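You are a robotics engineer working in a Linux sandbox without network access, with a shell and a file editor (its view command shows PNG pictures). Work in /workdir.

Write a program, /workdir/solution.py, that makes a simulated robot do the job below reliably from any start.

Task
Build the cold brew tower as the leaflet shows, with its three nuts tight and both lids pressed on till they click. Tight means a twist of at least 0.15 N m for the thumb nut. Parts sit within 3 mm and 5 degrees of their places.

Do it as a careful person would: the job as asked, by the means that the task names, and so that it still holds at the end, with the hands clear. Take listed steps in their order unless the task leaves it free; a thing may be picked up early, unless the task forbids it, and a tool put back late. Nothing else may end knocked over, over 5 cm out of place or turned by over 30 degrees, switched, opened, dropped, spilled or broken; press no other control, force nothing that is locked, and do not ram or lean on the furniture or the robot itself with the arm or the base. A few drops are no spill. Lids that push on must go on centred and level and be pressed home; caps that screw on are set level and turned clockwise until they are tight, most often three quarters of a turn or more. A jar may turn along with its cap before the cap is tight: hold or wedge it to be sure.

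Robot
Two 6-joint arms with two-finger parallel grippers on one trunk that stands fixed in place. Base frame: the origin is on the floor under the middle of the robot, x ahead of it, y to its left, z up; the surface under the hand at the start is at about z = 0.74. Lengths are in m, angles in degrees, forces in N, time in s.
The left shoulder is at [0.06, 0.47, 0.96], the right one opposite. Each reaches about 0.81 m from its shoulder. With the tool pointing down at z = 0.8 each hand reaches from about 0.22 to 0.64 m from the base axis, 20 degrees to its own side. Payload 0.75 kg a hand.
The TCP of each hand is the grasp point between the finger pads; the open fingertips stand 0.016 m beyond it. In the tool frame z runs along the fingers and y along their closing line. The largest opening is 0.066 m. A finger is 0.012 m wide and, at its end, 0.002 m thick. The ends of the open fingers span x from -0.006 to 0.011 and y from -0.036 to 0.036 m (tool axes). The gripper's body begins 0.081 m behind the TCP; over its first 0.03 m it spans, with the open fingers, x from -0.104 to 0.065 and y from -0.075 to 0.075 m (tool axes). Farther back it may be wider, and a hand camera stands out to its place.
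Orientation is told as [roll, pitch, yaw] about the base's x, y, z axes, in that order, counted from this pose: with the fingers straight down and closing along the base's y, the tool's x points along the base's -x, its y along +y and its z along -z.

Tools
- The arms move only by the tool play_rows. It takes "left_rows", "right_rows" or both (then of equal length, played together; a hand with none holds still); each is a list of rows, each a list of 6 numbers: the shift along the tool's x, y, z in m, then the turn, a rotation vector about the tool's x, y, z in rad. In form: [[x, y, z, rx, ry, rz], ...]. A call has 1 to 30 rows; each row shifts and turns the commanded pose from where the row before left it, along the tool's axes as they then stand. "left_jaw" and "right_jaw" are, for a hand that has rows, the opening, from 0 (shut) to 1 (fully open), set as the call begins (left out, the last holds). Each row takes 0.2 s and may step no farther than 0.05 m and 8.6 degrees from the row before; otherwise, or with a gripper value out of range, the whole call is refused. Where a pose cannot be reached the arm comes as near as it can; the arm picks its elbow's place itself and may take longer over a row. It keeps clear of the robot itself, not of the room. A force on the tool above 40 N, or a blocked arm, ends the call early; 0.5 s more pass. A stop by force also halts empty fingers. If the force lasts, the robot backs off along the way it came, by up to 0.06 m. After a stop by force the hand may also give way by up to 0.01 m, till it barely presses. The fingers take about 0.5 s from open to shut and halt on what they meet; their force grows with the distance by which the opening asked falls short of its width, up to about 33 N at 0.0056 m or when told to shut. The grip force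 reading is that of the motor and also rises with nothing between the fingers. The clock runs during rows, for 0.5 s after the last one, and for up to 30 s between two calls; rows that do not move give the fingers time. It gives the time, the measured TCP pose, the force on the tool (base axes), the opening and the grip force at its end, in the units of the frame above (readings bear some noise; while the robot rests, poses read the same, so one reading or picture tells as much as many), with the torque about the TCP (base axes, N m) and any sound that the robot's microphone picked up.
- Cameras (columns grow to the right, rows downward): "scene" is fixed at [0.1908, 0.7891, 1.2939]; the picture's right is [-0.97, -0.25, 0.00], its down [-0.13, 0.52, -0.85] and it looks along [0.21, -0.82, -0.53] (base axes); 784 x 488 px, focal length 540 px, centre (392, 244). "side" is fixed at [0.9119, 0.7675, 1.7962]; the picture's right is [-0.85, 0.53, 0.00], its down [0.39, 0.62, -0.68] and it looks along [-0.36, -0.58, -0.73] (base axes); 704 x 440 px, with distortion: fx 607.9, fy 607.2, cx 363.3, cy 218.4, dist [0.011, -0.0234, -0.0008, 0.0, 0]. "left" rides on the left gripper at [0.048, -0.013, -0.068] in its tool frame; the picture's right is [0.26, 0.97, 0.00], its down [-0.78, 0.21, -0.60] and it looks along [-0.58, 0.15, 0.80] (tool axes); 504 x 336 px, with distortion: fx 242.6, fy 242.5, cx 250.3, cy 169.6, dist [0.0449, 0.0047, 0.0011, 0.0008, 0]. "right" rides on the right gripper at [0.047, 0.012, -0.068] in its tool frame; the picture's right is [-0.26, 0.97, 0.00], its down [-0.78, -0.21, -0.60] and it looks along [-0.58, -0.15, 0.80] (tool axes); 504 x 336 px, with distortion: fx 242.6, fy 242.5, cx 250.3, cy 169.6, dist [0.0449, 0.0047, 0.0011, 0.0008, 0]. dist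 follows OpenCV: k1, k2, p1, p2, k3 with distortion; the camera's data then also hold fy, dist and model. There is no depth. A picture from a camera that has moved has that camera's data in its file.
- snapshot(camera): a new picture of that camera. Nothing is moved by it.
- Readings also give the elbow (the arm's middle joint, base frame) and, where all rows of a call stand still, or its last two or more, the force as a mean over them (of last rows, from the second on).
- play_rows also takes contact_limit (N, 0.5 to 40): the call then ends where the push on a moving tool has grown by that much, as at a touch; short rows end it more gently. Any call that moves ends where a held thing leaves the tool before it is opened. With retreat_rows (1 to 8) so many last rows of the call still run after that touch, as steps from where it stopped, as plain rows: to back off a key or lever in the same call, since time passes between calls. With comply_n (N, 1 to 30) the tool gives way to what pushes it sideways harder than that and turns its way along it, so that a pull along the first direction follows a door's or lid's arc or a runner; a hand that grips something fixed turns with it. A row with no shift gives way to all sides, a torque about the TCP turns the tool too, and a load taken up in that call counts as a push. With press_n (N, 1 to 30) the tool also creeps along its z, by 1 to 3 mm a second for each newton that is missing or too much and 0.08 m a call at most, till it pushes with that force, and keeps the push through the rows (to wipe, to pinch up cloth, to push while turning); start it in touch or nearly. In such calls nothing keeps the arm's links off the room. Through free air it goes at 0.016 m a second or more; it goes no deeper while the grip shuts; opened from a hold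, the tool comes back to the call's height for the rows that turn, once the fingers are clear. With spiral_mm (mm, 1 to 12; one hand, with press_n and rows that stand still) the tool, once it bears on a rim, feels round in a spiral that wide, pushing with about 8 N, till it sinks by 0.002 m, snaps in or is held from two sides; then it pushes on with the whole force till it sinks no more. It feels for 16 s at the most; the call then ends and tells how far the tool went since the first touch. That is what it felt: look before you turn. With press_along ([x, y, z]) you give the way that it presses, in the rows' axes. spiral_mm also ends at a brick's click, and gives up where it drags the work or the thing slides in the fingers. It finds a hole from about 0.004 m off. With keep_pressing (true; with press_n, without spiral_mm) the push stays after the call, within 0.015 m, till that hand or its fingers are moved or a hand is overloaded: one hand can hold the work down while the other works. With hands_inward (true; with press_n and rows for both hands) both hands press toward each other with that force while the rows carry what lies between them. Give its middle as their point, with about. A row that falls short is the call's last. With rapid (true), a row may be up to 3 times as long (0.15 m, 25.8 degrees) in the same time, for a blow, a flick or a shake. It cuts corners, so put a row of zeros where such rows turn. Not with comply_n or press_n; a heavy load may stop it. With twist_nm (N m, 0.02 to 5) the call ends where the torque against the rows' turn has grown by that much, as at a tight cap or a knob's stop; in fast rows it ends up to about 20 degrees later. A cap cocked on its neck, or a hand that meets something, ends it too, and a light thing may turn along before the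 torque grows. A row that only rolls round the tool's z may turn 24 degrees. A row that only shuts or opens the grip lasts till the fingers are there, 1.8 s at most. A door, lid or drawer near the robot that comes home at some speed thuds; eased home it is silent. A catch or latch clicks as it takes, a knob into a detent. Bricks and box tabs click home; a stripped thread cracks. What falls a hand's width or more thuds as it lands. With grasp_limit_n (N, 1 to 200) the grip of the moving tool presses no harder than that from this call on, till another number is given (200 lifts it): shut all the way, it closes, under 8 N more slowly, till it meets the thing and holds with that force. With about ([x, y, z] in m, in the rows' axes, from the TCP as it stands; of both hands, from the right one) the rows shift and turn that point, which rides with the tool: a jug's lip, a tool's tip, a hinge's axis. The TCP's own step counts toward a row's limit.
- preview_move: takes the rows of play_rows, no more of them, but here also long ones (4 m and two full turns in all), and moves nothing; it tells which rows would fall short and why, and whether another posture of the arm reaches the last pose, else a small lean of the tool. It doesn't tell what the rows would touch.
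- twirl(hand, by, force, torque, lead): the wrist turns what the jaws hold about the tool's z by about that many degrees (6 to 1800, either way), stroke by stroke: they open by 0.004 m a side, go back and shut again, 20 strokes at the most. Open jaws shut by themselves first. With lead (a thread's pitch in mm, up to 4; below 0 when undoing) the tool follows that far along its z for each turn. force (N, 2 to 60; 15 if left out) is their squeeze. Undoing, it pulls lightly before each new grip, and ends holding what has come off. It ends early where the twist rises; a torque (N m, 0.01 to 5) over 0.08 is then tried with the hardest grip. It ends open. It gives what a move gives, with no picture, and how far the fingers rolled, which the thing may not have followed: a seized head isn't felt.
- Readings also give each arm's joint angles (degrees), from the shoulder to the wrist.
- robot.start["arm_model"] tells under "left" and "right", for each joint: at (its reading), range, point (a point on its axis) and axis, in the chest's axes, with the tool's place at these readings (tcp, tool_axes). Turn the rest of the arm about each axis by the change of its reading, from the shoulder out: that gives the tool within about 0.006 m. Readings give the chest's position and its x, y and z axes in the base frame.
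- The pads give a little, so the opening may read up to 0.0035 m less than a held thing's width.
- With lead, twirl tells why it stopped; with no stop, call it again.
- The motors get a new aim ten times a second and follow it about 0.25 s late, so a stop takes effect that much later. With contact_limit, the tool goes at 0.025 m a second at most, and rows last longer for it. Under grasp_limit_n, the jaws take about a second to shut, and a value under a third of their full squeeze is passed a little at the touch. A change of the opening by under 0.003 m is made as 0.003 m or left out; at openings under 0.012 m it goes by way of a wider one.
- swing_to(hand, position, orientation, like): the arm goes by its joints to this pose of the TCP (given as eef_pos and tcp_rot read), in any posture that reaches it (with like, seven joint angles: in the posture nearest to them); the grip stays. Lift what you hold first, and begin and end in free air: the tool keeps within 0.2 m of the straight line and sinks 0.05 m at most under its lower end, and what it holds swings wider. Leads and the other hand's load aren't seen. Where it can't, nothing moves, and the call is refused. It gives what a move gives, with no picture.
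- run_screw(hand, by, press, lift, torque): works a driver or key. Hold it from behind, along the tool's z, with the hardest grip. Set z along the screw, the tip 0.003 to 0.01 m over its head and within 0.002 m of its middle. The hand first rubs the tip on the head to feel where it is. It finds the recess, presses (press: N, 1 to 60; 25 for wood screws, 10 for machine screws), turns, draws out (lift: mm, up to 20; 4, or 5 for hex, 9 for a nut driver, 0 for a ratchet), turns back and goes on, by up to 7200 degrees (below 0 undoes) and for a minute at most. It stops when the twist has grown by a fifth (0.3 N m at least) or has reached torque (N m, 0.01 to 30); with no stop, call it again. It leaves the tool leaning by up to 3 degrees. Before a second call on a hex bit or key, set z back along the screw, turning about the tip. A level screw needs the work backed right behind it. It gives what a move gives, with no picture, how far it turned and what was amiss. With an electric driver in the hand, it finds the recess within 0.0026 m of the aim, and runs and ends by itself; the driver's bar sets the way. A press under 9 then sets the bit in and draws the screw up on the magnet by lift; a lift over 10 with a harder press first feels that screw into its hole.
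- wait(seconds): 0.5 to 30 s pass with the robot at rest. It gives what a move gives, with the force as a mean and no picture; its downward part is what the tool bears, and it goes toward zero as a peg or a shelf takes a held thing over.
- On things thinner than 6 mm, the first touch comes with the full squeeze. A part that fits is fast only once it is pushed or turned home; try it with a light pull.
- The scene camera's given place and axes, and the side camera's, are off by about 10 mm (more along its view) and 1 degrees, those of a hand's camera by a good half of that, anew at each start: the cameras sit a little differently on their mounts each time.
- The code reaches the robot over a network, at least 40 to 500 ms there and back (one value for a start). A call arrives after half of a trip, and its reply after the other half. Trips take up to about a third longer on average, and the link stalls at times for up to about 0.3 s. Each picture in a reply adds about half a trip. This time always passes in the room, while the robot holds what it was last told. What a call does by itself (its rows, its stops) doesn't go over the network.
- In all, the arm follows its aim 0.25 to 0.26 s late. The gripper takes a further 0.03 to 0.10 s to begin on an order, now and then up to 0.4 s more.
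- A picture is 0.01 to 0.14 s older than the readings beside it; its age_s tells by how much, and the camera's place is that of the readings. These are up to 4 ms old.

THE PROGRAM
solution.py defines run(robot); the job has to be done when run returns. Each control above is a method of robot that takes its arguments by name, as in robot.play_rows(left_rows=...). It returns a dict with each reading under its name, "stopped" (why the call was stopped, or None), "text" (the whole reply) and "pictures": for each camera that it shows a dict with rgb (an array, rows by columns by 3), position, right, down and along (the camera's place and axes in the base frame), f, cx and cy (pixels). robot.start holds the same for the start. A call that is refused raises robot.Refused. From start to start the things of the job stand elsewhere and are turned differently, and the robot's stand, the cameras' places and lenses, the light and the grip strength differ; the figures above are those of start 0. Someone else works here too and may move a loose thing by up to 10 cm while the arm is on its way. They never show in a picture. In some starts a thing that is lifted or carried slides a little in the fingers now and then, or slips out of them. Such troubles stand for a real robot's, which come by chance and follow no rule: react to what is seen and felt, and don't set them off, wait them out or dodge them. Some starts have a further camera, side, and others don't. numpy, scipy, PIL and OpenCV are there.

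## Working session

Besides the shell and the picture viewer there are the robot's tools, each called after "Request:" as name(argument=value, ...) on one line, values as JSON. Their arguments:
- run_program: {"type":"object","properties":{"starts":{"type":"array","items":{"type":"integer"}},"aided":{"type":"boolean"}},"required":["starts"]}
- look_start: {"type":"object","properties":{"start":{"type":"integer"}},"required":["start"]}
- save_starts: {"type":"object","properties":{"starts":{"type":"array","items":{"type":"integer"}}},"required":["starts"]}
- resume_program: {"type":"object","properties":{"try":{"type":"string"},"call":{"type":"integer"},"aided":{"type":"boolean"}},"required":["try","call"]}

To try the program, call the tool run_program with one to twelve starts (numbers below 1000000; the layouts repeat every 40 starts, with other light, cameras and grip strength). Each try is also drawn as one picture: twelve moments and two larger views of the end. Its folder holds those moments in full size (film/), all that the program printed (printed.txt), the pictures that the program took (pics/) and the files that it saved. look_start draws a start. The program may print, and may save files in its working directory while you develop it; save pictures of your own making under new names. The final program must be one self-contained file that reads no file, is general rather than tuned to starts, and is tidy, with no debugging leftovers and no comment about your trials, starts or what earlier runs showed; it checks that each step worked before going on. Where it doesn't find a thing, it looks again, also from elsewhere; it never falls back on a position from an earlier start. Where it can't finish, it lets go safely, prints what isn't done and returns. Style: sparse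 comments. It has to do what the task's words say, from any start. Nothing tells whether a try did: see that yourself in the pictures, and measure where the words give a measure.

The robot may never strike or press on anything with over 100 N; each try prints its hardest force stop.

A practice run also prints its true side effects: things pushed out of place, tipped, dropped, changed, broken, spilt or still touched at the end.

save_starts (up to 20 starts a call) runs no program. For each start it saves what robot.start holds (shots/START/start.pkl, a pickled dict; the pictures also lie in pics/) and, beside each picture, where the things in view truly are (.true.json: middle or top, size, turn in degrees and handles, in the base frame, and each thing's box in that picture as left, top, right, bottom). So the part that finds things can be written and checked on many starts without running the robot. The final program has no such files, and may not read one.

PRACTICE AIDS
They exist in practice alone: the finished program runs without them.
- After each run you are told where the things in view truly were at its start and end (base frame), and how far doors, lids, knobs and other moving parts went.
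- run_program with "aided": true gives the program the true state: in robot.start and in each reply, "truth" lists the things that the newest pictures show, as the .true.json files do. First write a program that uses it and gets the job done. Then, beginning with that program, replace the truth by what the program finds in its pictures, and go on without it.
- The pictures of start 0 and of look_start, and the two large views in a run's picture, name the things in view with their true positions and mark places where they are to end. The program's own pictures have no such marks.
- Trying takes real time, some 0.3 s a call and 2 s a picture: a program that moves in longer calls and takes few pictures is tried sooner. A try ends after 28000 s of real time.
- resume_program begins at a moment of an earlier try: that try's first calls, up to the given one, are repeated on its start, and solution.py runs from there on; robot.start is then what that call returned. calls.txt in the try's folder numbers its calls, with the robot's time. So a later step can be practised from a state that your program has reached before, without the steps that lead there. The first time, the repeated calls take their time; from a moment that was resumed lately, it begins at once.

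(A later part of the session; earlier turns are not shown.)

View /workdir/pics/m0.png

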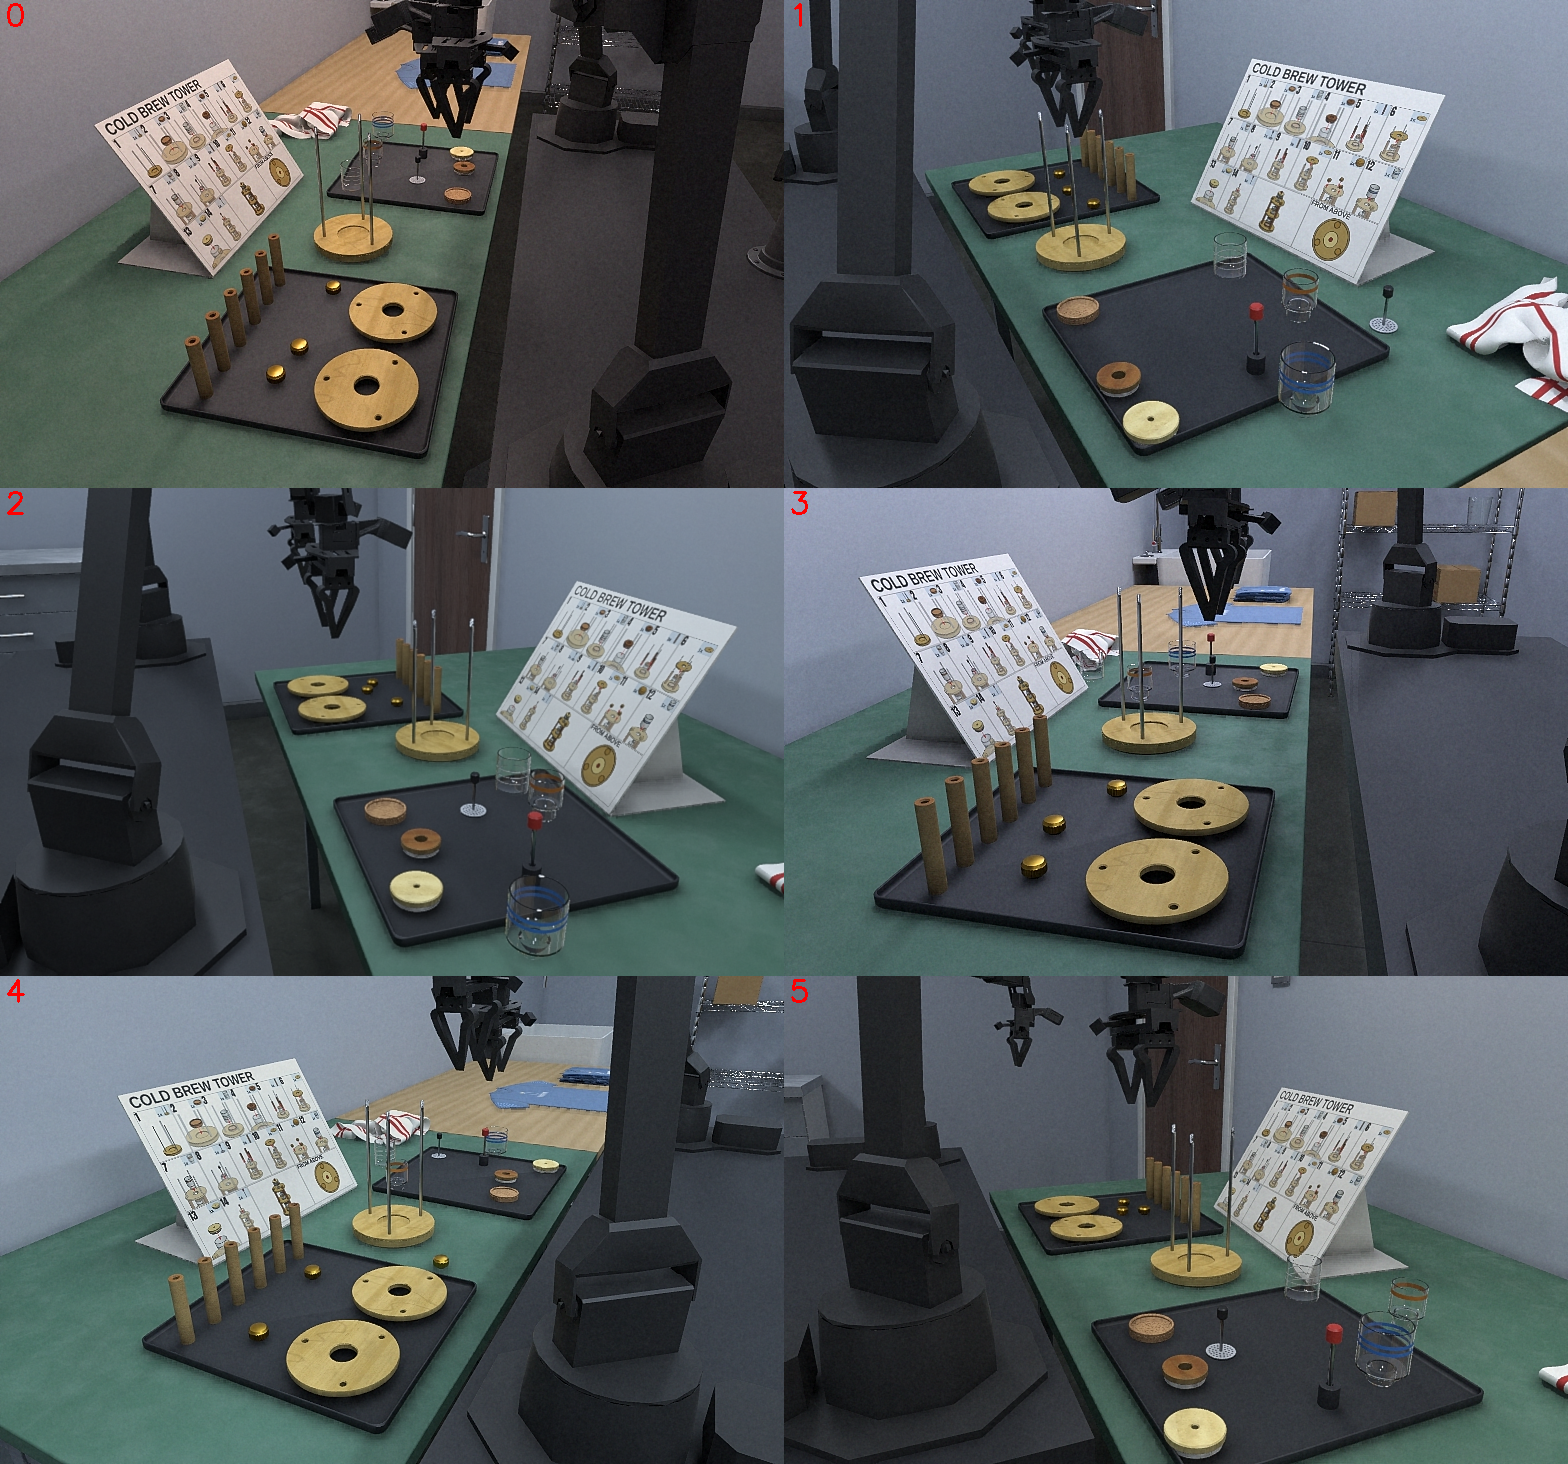

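View /workdir/pics/m1.png

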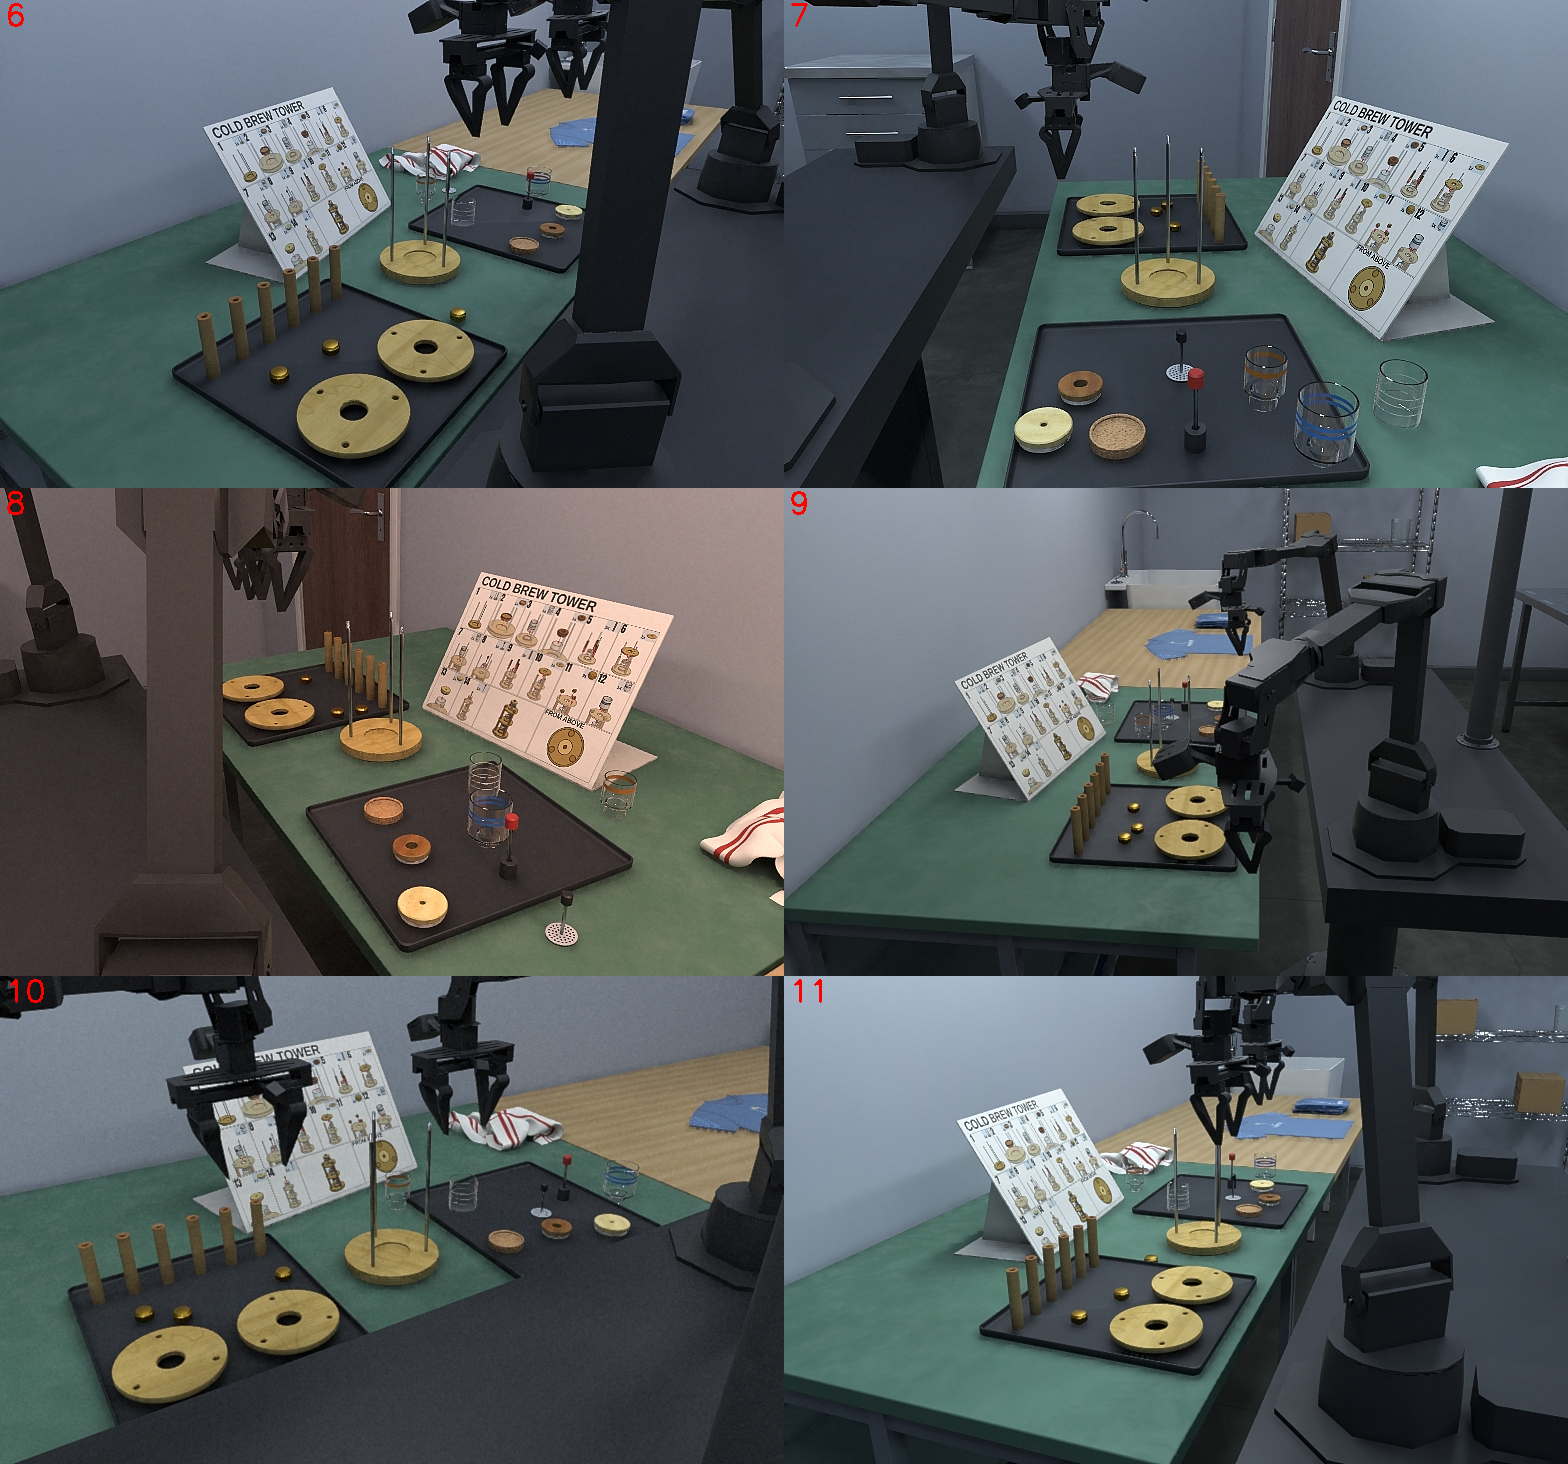

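```bash
cd /workdir; cat > t_geo.py <<'E'
import pickle,numpy as np
def ray(c,u,v):
    return c['along']+c['right']*(u-c['cx'])/c['f']+c['down']*(v-c['cy'])/c['f']
def onz(c,u,v,z):
    r=ray(c,u,v); return c['position']+r*(z-c['position'][2])/r[2]
if __name__=='__main__':
    p=pickle.load(open('shots/0/start.pkl','rb'))['pictures']
    c=p['scene']
    a=onz(c,213,276,.74);b=onz(c,303,167,.74);print(a,b,np.linalg.norm(a-b))
    for z in [.9,.92,.94,.96,.98]:
        a=onz(c,95,124,z);b=onz(c,229,59,z);print(a,b,np.linalg.norm(a-b))
E
python3 t_geo.py
python3 -c "
import pickle,cv2,numpy as np
p=pickle.load(open('shots/1/start.pkl','rb'))['pictures']
im=p['scene']['rgb'][:,:,::-1]
M=cv2.getPerspectiveTransform(np.float32([[469,58],[661,93],[578,283],[406,202]]),np.float32([[0,0],[1200,0],[1200,900],[0,900]]))
cv2.imwrite('pics/leaf.png',cv2.warpPerspective(im,M,(1200,900),flags=cv2.INTER_CUBIC))
"
```

```text
[0.68949801 0.11587733 0.74      ] [ 0.71537973 -0.35980228  0.74      ] 0.4763831974420787
[ 1.07637891 -0.12522136  0.9       ] [ 1.08418383 -0.71200677  0.9       ] 0.5868373210906501
[ 1.03141425 -0.07879732  0.92      ] [ 1.03882288 -0.63578912  0.92      ] 0.5570410620863013
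[ 0.9864496  -0.03237329  0.94      ] [ 0.99346194 -0.55957146  0.94      ] 0.5272448030819525
[0.94148494 0.01405075 0.96      ] [ 0.94810099 -0.4833538   0.96      ] 0.4974485440776037
[0.89652028 0.06047478 0.98      ] [ 0.90274005 -0.40713614  0.98      ] 0.4676522850732547
```

View /workdir/pics/leaf.png

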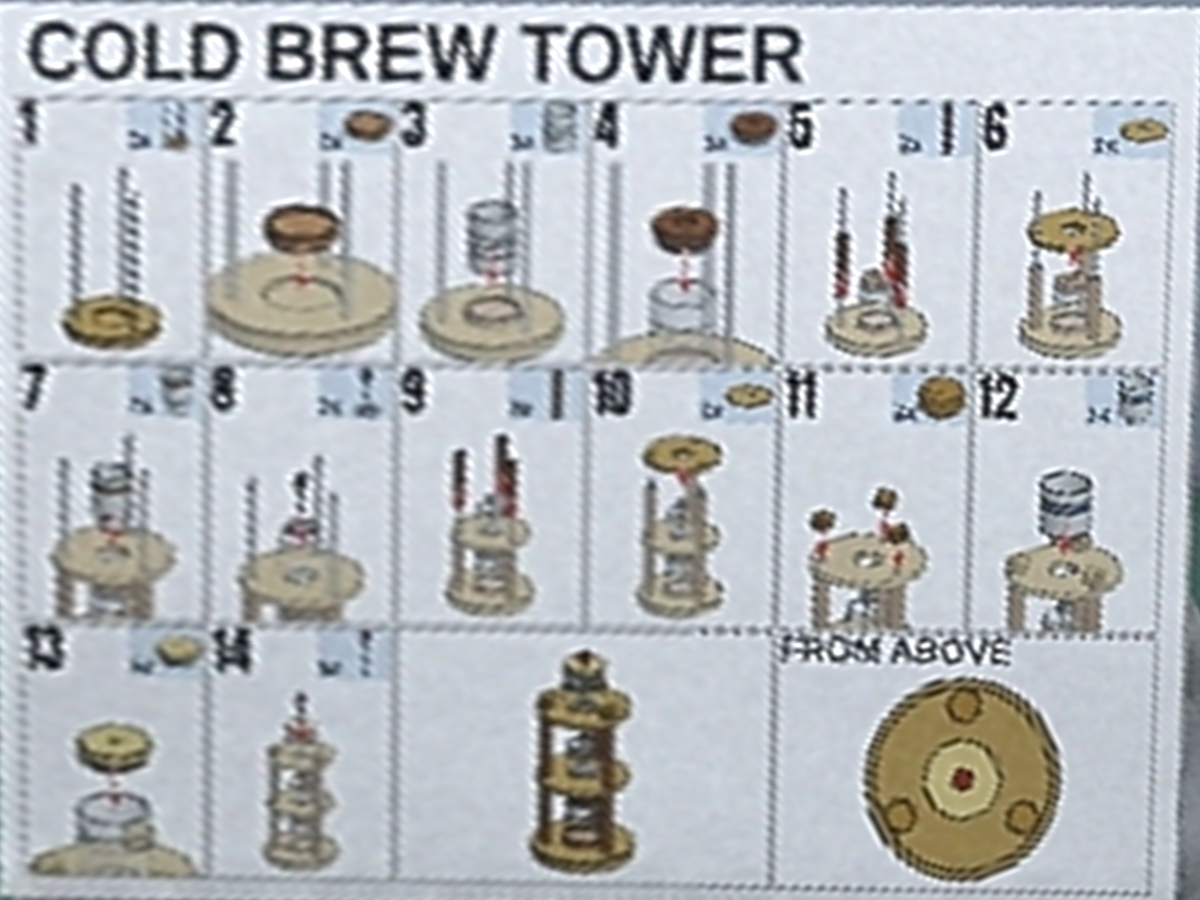

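```bash
cd /workdir; cat > solution.py <<'E'
import numpy as np, time, pickle
from scipy.spatial.transform import Rotation as Rot
R0=np.diag([-1.,1,-1])
def rpy(a): return Rot.from_euler('xyz',a,degrees=True).as_matrix()@R0
def to_rpy(R): return Rot.from_matrix(R@R0.T).as_euler('xyz',degrees=True)
class Arm:
    def __init__(s,robot,h):
        s.r=robot;s.h=h;s.last=robot.start
        s.p=np.array(robot.start[h+'_eef_pos']);s.R=rpy(robot.start[h+'_tcp_rot'])
    def go(s,p,R,step=0.04,still=0,**kw):
        p=np.array(p,float)
        rv=Rot.from_matrix(s.R.T@R).as_rotvec()
        n=max(1,int(np.ceil(max(np.linalg.norm(p-s.p)/step,np.linalg.norm(rv)/0.14))))
        rows=[];Rc=s.R
        for i in range(n):
            rows.append(list(Rc.T@(p-s.p)/n)+list(rv/n)); Rc=Rc@Rot.from_rotvec(rv/n).as_matrix()
        rows+=[[0.]*6]*still
        t=time.time()
        o=s.r.play_rows(**{s.h+'_rows':[[float(x) for x in r] for r in rows]},**kw)
        s.p=p;s.R=R;s.last=o
        print(s.h,'cmd',p.round(4),to_rpy(R).round(1),'err',(1000*(np.array(o[s.h+'_eef_pos'])-p)).round(1),np.degrees(Rot.from_matrix(rpy(o[s.h+'_tcp_rot'])@R.T).as_rotvec()).round(1),'F',o[s.h+'_wrist_force'],'t',o['time'],o['stopped'],list(o.get('pictures',{})),round(time.time()-t,2))
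        return o
def run(robot):
    print([m for m in dir(robot) if not m.startswith('__')])
    print(robot.start.get('truth'))
    L=Arm(robot,'left');R=Arm(robot,'right')
    o=L.go([.3,.25,1.06],rpy([0,0,0]))
    print(o['text']);print({k:v for k,v in o.items() if k not in('text','pictures')})
    for i in range(3): L.go(L.p,L.R)
    for i in range(6): L.go(L.p+[0.001,0,0],L.R)
    for i in range(6): L.go(L.p+[-0.001,0,0],L.R)
    for i in range(6): L.go(L.p+[0,0.001,0],L.R)
    for i in range(6): L.go(L.p+[0,0,0.001],L.R)
    R.go([.4,-.12,1.08],rpy([0,0,0]))
    for y in [-.28,-.12,0.0]:
        for x,z in [(.68,1.03),(.64,.93)]:
            R.go([.64,y,1.08],rpy([0,-10,10]))
            R.go([x,y,z+.0],rpy([0,-10,10]))
            t=time.time();o=robot.snapshot(camera='right');print(time.time()-t)
    print(o['text']);print({k:v for k,v in o.items() if k not in('text','pictures')})
E
```

```text
(no output)
```

Request:
run_program(starts=[0], aided=true)

```text
start 0: the program ran to its end; ended at 40 s after 47 calls; force stops 0; side effects: tower base is still touched; picture: runs/003_start0/film.png
truly, at the start (base frame, m): tower base middle [0.48, -0.045, 0.858], turned 57.0 degrees; bamboo sleeve middle [0.549, 0.37, 0.792], turned 92.0 degrees; bamboo sleeve middle [0.551, 0.32, 0.792], turned 92.0 degrees; bamboo sleeve middle [0.552, 0.27, 0.792], turned 92.0 degrees; bamboo sleeve middle [0.554, 0.22, 0.792], turned 92.0 degrees; bamboo sleeve middle [0.556, 0.17, 0.792], turned 92.0 degrees; bamboo sleeve middle [0.557, 0.121, 0.792], turned 92.0 degrees; round shelf middle [0.344, 0.318, 0.759], turned -88.0 degrees; round shelf middle [0.349, 0.16, 0.759], turned -88.0 degrees; cork coaster middle [0.312, -0.262, 0.751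], turned 90.0 degrees; coffee beaker middle [0.549, -0.254, 0.775], turned 72.0 degrees; narrow brew cup middle [0.541, -0.387, 0.777], turned -105.0 degrees; filter disc middle [0.416, -0.327, 0.776], turned -153.0 degrees; wide water tank middle [0.563, -0.563, 0.776], turned -40.0 degrees; drip needle middle [0.431, -0.461, 0.789], turned 90.0 degrees; thumb nut middle [0.471, 0.323, 0.754], turned 92.0 degrees
truly, at the end (base frame, m): tower base middle [0.463, -0.066, 0.863], turned 37.0 degrees; bamboo sleeve middle [0.549, 0.37, 0.792], turned 92.0 degrees; bamboo sleeve middle [0.551, 0.32, 0.792], turned 92.0 degrees; bamboo sleeve middle [0.552, 0.27, 0.792], turned 92.0 degrees; bamboo sleeve middle [0.554, 0.22, 0.792], turned 92.0 degrees; bamboo sleeve middle [0.556, 0.17, 0.792], turned 92.0 degrees; bamboo sleeve middle [0.557, 0.121, 0.792], turned 92.0 degrees; round shelf middle [0.344, 0.318, 0.759], turned -88.0 degrees; round shelf middle [0.349, 0.16, 0.759], turned -88.0 degrees; cork coaster middle [0.312, -0.262, 0.751], turned 90.0 degrees; coffee beaker middle [0.549, -0.254, 0.775], turned 72.0 degrees; narrow brew cup middle [0.541, -0.387, 0.777], turned -105.0 degrees; filter disc middle [0.416, -0.327, 0.776], turned -153.0 degrees; wide water tank middle [0.563, -0.563, 0.776], turned -40.0 degrees; drip needle middle [0.431, -0.461, 0.789], turned 90.0 degrees; thumb nut middle [0.471, 0.323, 0.754], turned 92.0 degrees

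right cmd [0.64 0.   0.93] [ -0. -10.  10.] err [-165.5  -66.3  -68.6] [ 2.7  1.8 -6.2] F [11.5, 6.1, 17.6] t 39.7 None [] 1.48
0.5854146480560303
taken
{'stopped': None, 'taken': '', 'truth': [{'name': 'tower base', 'centre': [0.463, -0.066, 0.863], 'size': [0.15, 0.15, 0.235], 'yaw': 37.0, 'tilt': 4, 'foot_top_z': [0.738, 0.987]}, {'name': 'bamboo sleeve', 'centre': [0.549, 0.37, 0.792], 'size': [0.018, 0.017, 0.095], 'yaw': 92.0, 'tilt': 0, 'foot_top_z': [0.745, 0.84]}, {'name': 'bamboo sleeve', 'centre': [0.551, 0.32, 0.792], 'size': [0.018, 0.017, 0.095], 'yaw': 92.0, 'tilt': 0, 'foot_top_z': [0.745, 0.84]}, {'name': 'bamboo sleeve', 'centre': [0.552, 0.27, 0.792], 'size': [0.018, 0.017, 0.095], 'yaw': 92.0, 'tilt': 0, 'foot_top_z': [0.745, 0.84]}, {'name': 'bamboo sleeve', 'centre': [0.554, 0.22, 0.792], 'size': [0.018, 0.017, 0.095], 'yaw': 92.0, 'tilt': 0, 'foot_top_z': [0.745, 0.84]}, {'name': 'bamboo sleeve', 'centre': [0.556, 0.17, 0.792], 'size': [0.018, 0.017, 0.095], 'yaw': 92.0, 'tilt': 0, 'foot_top_z': [0.745, 0.84]}, {'name': 'bamboo sleeve', 'centre': [0.557, 0.121, 0.792], 'size': [0.018, 0.017, 0.095], 'yaw': 92.0, 'tilt': 0, 'foot_top_z': [0.745, 0.84]}, {'name': 'round shelf', 'centre': [0.344, 0.318, 0.759], 'size': [0.136, 0.136, 0.008], 'yaw': -88.0, 'tilt': 0, 'foot_top_z': [0.755, 0.763]}, {'name': 'round shelf', 'centre': [0.349, 0.16, 0.759], 'size': [0.136, 0.136, 0.008], 'yaw': -88.0, 'tilt': 0, 'foot_top_z': [0.755, 0.763]}, {'name': 'cork coaster', 'centre': [0.312, -0.262, 0.751], 'size': [0.058, 0.058, 0.013], 'yaw': 90.0, 'tilt': 0, 'foot_top_z': [0.745, 0.758]}, {'name': 'coffee beaker', 'centre': [0.549, -0.254, 0.775], 'size': [0.05, 0.05, 0.06], 'yaw': 72.0, 'tilt': 0, 'foot_top_z': [0.745, 0.805]}, {'name': 'narrow brew cup', 'centre':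 [0.541, -0.387, 0.777], 'size': [0.046, 0.046, 0.064], 'yaw': -105.0, 'tilt': 0, 'foot_top_z': [0.745, 0.809]}, {'name': 'filter disc', 'centre': [0.416, -0.327, 0.776], 'size': [0.037, 0.037, 0.062], 'yaw': -153.0, 'tilt': 0, 'foot_top_z': [0.745, 0.806]}, {'name': 'wide water tank', 'centre': [0.563, -0.563, 0.776], 'size': [0.058, 0.058, 0.072], 'yaw': -40.0, 'tilt': 0, 'foot_top_z': [0.74, 0.812]}, {'name': 'drip needle', 'centre': [0.431, -0.461, 0.789], 'size': [0.016, 0.016, 0.089], 'yaw': 90.0, 'tilt': 2, 'foot_top_z': [0.745, 0.834]}, {'name': 'thumb nut', 'centre': [0.471, 0.323, 0.754], 'size': [0.025, 0.025, 0.018], 'yaw': 92.0, 'tilt': 0, 'foot_top_z': [0.745, 0.763]}]}
```

```bash
cd /workdir; ls runs/003_start0 runs/003_start0/*/; cut -c1-400 runs/003_start0/printed.txt; head -20 runs/003_start0/calls.txt | cut -c1-300
```

```text
runs/003_start0:
calls.txt
film
film.png
pics
printed.txt
solution.py

runs/003_start0/film/:
00_0s.png
01_5s.png
02_5s.png
03_11s.png
04_17s.png
05_23s.png
06_23s.png
07_28s.png
08_33s.png
09_40s.png
10_40s.png
11_40s.png

runs/003_start0/pics/:
000_left.json
000_left.png
000_right.json
000_right.png
000_scene.json
000_scene.png
000_side.json
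000_side.png
036_right.json
036_right.png
040_right.json
040_right.png
043_right.json
043_right.png
047_right.json
047_right.png
050_right.json
050_right.png
054_right.json
054_right.png
['Refused', '_answer', '_n', 'start']
[{'name': 'tower base', 'centre': [0.48, -0.045, 0.858], 'size': [0.15, 0.15, 0.235], 'yaw': 57.0, 'tilt': 0, 'foot_top_z': [0.74, 0.975]}, {'name': 'bamboo sleeve', 'centre': [0.549, 0.37, 0.792], 'size': [0.018, 0.017, 0.095], 'yaw': 92.0, 'tilt': 0, 'foot_top_z': [0.745, 0.84]}, {'name': 'bamboo sleeve', 'centre': [0.551, 0.32, 0.792], 'size': [0.018, 0.017, 0.095], 'yaw': 92.0, 'tilt': 0, 'foo
left cmd [0.3  0.25 1.06] [0. 0. 0.] err [ 0.8 -2.3 -1. ] [-0.   0.4  0.2] F [2.4, -4.2, 1.5] t 1.4 None [] 0.91
time: 1.4
left_eef_pos: [0.3008, 0.2477, 1.059]
left_tcp_rot: [0.0, 0.4, 0.2]
left_wrist_force: [2.4, -4.2, 1.5]
left_wrist_torque: [0.05, 0.01, 0.07]
left_grip_width: 0.066
left_grip_force: 0.1
left_joint angles: [42.5, -5.8, 0.0, 96.9, 0.3, 89.2, 42.7]
left_elbow: [0.081, 0.45, 1.2641]
right_eef_pos: [0.3399, -0.0937, 1.0079]
right_tcp_rot: [-0.9, 0.8, 0.3]
right_wrist_force: [-0.5, -0.6, -0.1]
right_wrist_torque: [-0.02, -0.03, 0.0]
right_grip_width: 0.066
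right_grip_force: 0.0
right_joint angles: [53.3, 23.3, 0.0, 67.6, 0.1, 90.4, 52.9]
right_elbow: [0.163, -0.3309, 1.212]
left joints allow a turn about the tool's z of: [210.0, -130.0]
chest position: [0.0, 0.0, 0.9599]
chest axes: [[1.0, 0.0, 0.0], [0.0, 1.0, 0.0], [0.0, 0.0, 1.0]]
{'stopped': None, 'time': 1.4, 'left_eef_pos': [0.3008, 0.2477, 1.059], 'left_tcp_rot': [0.0, 0.4, 0.2], 'left_wrist_force': [2.4, -4.2, 1.5], 'left_wrist_torque': [0.05, 0.01, 0.07], 'left_grip_width': 0.066, 'left_grip_force': 0.1, 'left_joint angles': [42.5, -5.8, 0.0, 96.9, 0.3, 89.2, 42.7], 'left_elbow': [0.081, 0.45, 1.2641], 'right_eef_pos': [0.3399, -0.0937, 1.0079], 'right_tcp_rot': [-0.9
left cmd [0.3  0.25 1.06] [0. 0. 0.] err [ 0.4 -2.1 -1.4] [-0.   0.4  0.1] F [3.4, -3.3, 1.8] t 2.2 None [] 0.51
left cmd [0.3  0.25 1.06] [0. 0. 0.] err [ 0.3 -2.  -1.5] [-0.   0.5  0.1] F [3.0, -3.5, 2.0] t 3.0 None [] 0.51
left cmd [0.3  0.25 1.06] [0. 0. 0.] err [ 0.5 -2.1 -1.3] [-0.   0.5  0.1] F [3.1, -4.4, 2.1] t 3.8 None [] 0.5
left cmd [0.301 0.25  1.06 ] [0. 0. 0.] err [-0.6 -2.  -1.3] [0.  0.5 0. ] F [1.6, -2.9, 0.9] t 4.6 None [] 0.5
left cmd [0.302 0.25  1.06 ] [0. 0. 0.] err [-1.  -1.2 -1.6] [ 0.   0.5 -0.1] F [1.1, -2.1, 0.5] t 5.5 None [] 0.5
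left cmd [0.303 0.25  1.06 ] [0. 0. 0.] err [-1.8 -0.9 -1.6] [ 0.   0.5 -0.1] F [0.7, -1.7, 0.6] t 6.3 None [] 0.65
left cmd [0.304 0.25  1.06 ] [0. 0. 0.] err [-2.2 -0.3 -1.7] [ 0.   0.5 -0.1] F [-0.8, -2.0, -0.9] t 7.1 None [] 0.51
left cmd [0.305 0.25  1.06 ] [0. 0. 0.] err [-2.8  0.  -1.6] [ 0.   0.5 -0.1] F [-2.3, 1.1, -1.5] t 7.9 None [] 0.53
left cmd [0.306 0.25  1.06 ] [0. 0. 0.] err [-3.1  1.  -1.3] [ 0.   0.5 -0.1] F [-3.5, 3.4, -3.6] t 8.7 None [] 0.53
left cmd [0.305 0.25  1.06 ] [0. 0. 0.] err [-2.   1.  -1.2] [ 0.   0.5 -0.1] F [-1.5, 1.1, -1.7] t 9.5 None [] 0.53
left cmd [0.304 0.25  1.06 ] [0. 0. 0.] err [-0.9  0.9 -1.1] [-0.1  0.4 -0.1] F [-1.6, 0.7, -1.0] t 10.3 None [] 0.54
left cmd [0.303 0.25  1.06 ] [0. 0. 0.] err [ 0.1  0.8 -1. ] [-0.1  0.4 -0.1] F [-0.6, 0.4, -0.5] t 11.1 None [] 0.53
left cmd [0.302 0.25  1.06 ] [0. 0. 0.] err [ 1.1  0.8 -0.9] [-0.1  0.4 -0.1] F [2.1, -0.7, 0.3] t 11.9 None [] 0.7
left cmd [0.301 0.25  1.06 ] [0. 0. 0.] err [ 2.1  0.4 -0.7] [-0.1  0.4 -0.1] F [3.0, -2.1, 1.5] t 12.8 None [] 0.52
left cmd [0.3  0.25 1.06] [0. 0. 0.] err [ 2.3  0.2 -1.3] [-0.1  0.4 -0.1] F [3.7, -3.6, 2.1] t 13.6 None [] 0.52
left cmd [0.3   0.251 1.06 ] [0. 0. 0.] err [ 2.  -0.6 -1.2] [-0.1  0.4 -0.1] F [3.9, -3.0, 2.8] t 14.4 None [] 0.51
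left cmd [0.3   0.252 1.06 ] [0. 0. 0.] err [ 1.9 -1.5 -1.3] [-0.1  0.4 -0.1] F [4.1, -2.8, 2.0] t 15.2 None [] 0.55
left cmd [0.3   0.253 1.06 ] [0. 0. 0.] err [ 1.4 -2.2 -1. ] [-0.1  0.4 -0.1] F [3.9, -3.6, 2.8] t 16.0 None [] 0.54
left cmd [0.3   0.254 1.06 ] [0. 0. 0.] err [ 0.7 -2.3 -0.8] [-0.1  0.4 -0.1] F [3.4, -4.4, 1.9] t 16.8 None [] 0.52
left cmd [0.3   0.255 1.06 ] [0. 0. 0.] err [ 0.1 -2.8 -0.9] [-0.1  0.4 -0.1] F [3.0, -4.0, 1.4] t 17.6 None [] 0.69
left cmd [0.3   0.256 1.06 ] [0. 0. 0.] err [ 0.1 -2.4 -1.7] [ 0.   0.5 -0.1] F [3.0, -3.5, 2.2] t 18.5 None [] 0.51
left cmd [0.3   0.256 1.061] [0. 0. 0.] err [ 0.3 -2.  -2.8] [ 0.   0.5 -0.1] F [2.7, -3.9, 0.4] t 19.3 None [] 0.52
left cmd [0.3   0.256 1.062] [0. 0. 0.] err [ 0.  -1.5 -3.5] [ 0.1  0.6 -0.1] F [1.2, -2.0, -0.5] t 20.1 None [] 0.51
left cmd [0.3   0.256 1.063] [0. 0. 0.] err [-0.3 -1.4 -3.5] [-0.1  0.4 -0.1] F [1.7, -2.8, -0.1] t 20.9 None [] 0.51
left cmd [0.3   0.256 1.064] [0. 0. 0.] err [-0.7 -1.1 -4.4] [ 0.   0.5 -0.1] F [1.3, -2.1, -1.3] t 21.7 None [] 0.53
left cmd [0.3   0.256 1.065] [0. 0. 0.] err [-1.1 -0.5 -5. ] [ 0.1  0.6 -0.1] F [0.5, -1.3, -1.3] t 22.5 None [] 0.52
left cmd [0.3   0.256 1.066] [0. 0. 0.] err [-1.3 -0.3 -5.8] [ 0.1  0.6 -0.1] F [-1.0, -0.5, -2.8] t 23.3 None [] 0.65
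right cmd [ 0.4  -0.12  1.08] [0. 0. 0.] err [-2.2  0.   1. ] [ 0.   0.1 -0.2] F [-5.5, -5.0, -4.1] t 24.5 None [] 0.78
right cmd [ 0.64 -0.28  1.08] [ -0. -10.  10.] err [-127.7   84.2    1.4] [ 0.2  5.6 -5.8] F [-3.8, -2.0, -1.2] t 25.9 None [] 1.03
right cmd [ 0.68 -0.28  1.03] [ -0. -10.  10.] err [-1.326e+02  8.200e+01 -1.000e-01] [ 0.2  5.4 -5.6] F [0.3, 0.7, 2.4] t 27.1 None [] 0.76
0.43489789962768555
right cmd [ 0.64 -0.28  1.08] [ -0. -10.  10.] err [-123.7   83.8  -13.1] [-0.7  7.  -5.2] F [0.1, 0.4, -0.9] t 28.2 None [] 0.73
right cmd [ 0.64 -0.28  0.93] [ -0. -10.  10.] err [-139.    81.9   -4.5] [-0.3  6.4 -5.4] F [5.9, 3.1, 0.4] t 29.8 None [] 1.08
0.3787412643432617
right cmd [ 0.64 -0.12  1.08] [ -0. -10.  10.] err [-126.4   -2.7  -74.8] [ 0.5  4.9 -5.1] F [-1.5, -2.3, 0.1] t 31.2 None [] 0.97
right cmd [ 0.68 -0.12  1.03] [ -0. -10.  10.] err [-153.7   -3.   -54.2] [-0.1  5.4 -5.3] F [-1.4, -0.2, 1.0] t 32.2 None [] 0.64
0.39151716232299805
right cmd [ 0.64 -0.12  1.08] [ -0. -10.  10.] err [-144.7    0.6  -64.5] [-0.6  6.  -4.9] F [7.9, 5.3, 1.9] t 33.4 None [] 0.6
right cmd [ 0.64 -0.12  0.93] [ -0. -10.  10.] err [-151.5    1.2  -36. ] [ 1.4  3.6 -5.6] F [6.0, 3.1, 12.8] t 34.8 None [] 1.22
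0.4321715831756592
right cmd [0.64 0.   1.08] [ -0. -10.  10.] err [-148.5  -64.6 -128.8] [ 0.5  4.6 -4.9] F [0.0, -1.9, 0.6] t 36.3 None [] 1.24
right cmd [0.68 0.   1.03] [ -0. -10.  10.] err [-181.9  -65.5 -102.8] [-0.2  5.3 -5.2] F [-1.1, -1.2, 0.8] t 37.1 None [] 0.53
0.3822143077850342
right cmd [0.64 0.   1.08] [ -0. -10.  10.] err [-167.2  -68.7 -111.1] [-0.9  5.5 -5.7] F [10.3, 6.4, 1.9] t 38.3 None [] 0.91
right cmd [0.64 0.   0.93] [ -0. -10.  10.] err [-165.5  -66.3  -68.6] [ 2.7  1.8 -6.2] F [11.5, 6.1, 17.6] t 39.7 None [] 1.48
0.5854146480560303
taken
{'stopped': None, 'taken': '', 'truth': [{'name': 'tower base', 'centre': [0.463, -0.066, 0.863], 'size': [0.15, 0.15, 0.235], 'yaw': 37.0, 'tilt': 4, 'foot_top_z': [0.738, 0.987]}, {'name': 'bamboo sleeve', 'centre': [0.549, 0.37, 0.792], 'size': [0.018, 0.017, 0.095], 'yaw': 92.0, 'tilt': 0, 'foot_top_z': [0.745, 0.84]}, {'name': 'bamboo sleeve', 'centre': [0.551, 0.32, 0.792], 'size': [0.018, 0
1 1.4 s play_rows
2 2.2 s play_rows
3 3.0 s play_rows
4 3.8 s play_rows
5 4.6 s play_rows
6 5.5 s play_rows
7 6.3 s play_rows
8 7.1 s play_rows
9 7.9 s play_rows
10 8.7 s play_rows
11 9.5 s play_rows
12 10.3 s play_rows
13 11.1 s play_rows
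14 11.9 s play_rows
15 12.8 s play_rows
16 13.6 s play_rows
17 14.4 s play_rows
18 15.2 s play_rows
19 16.0 s play_rows
20 16.8 s play_rows
```

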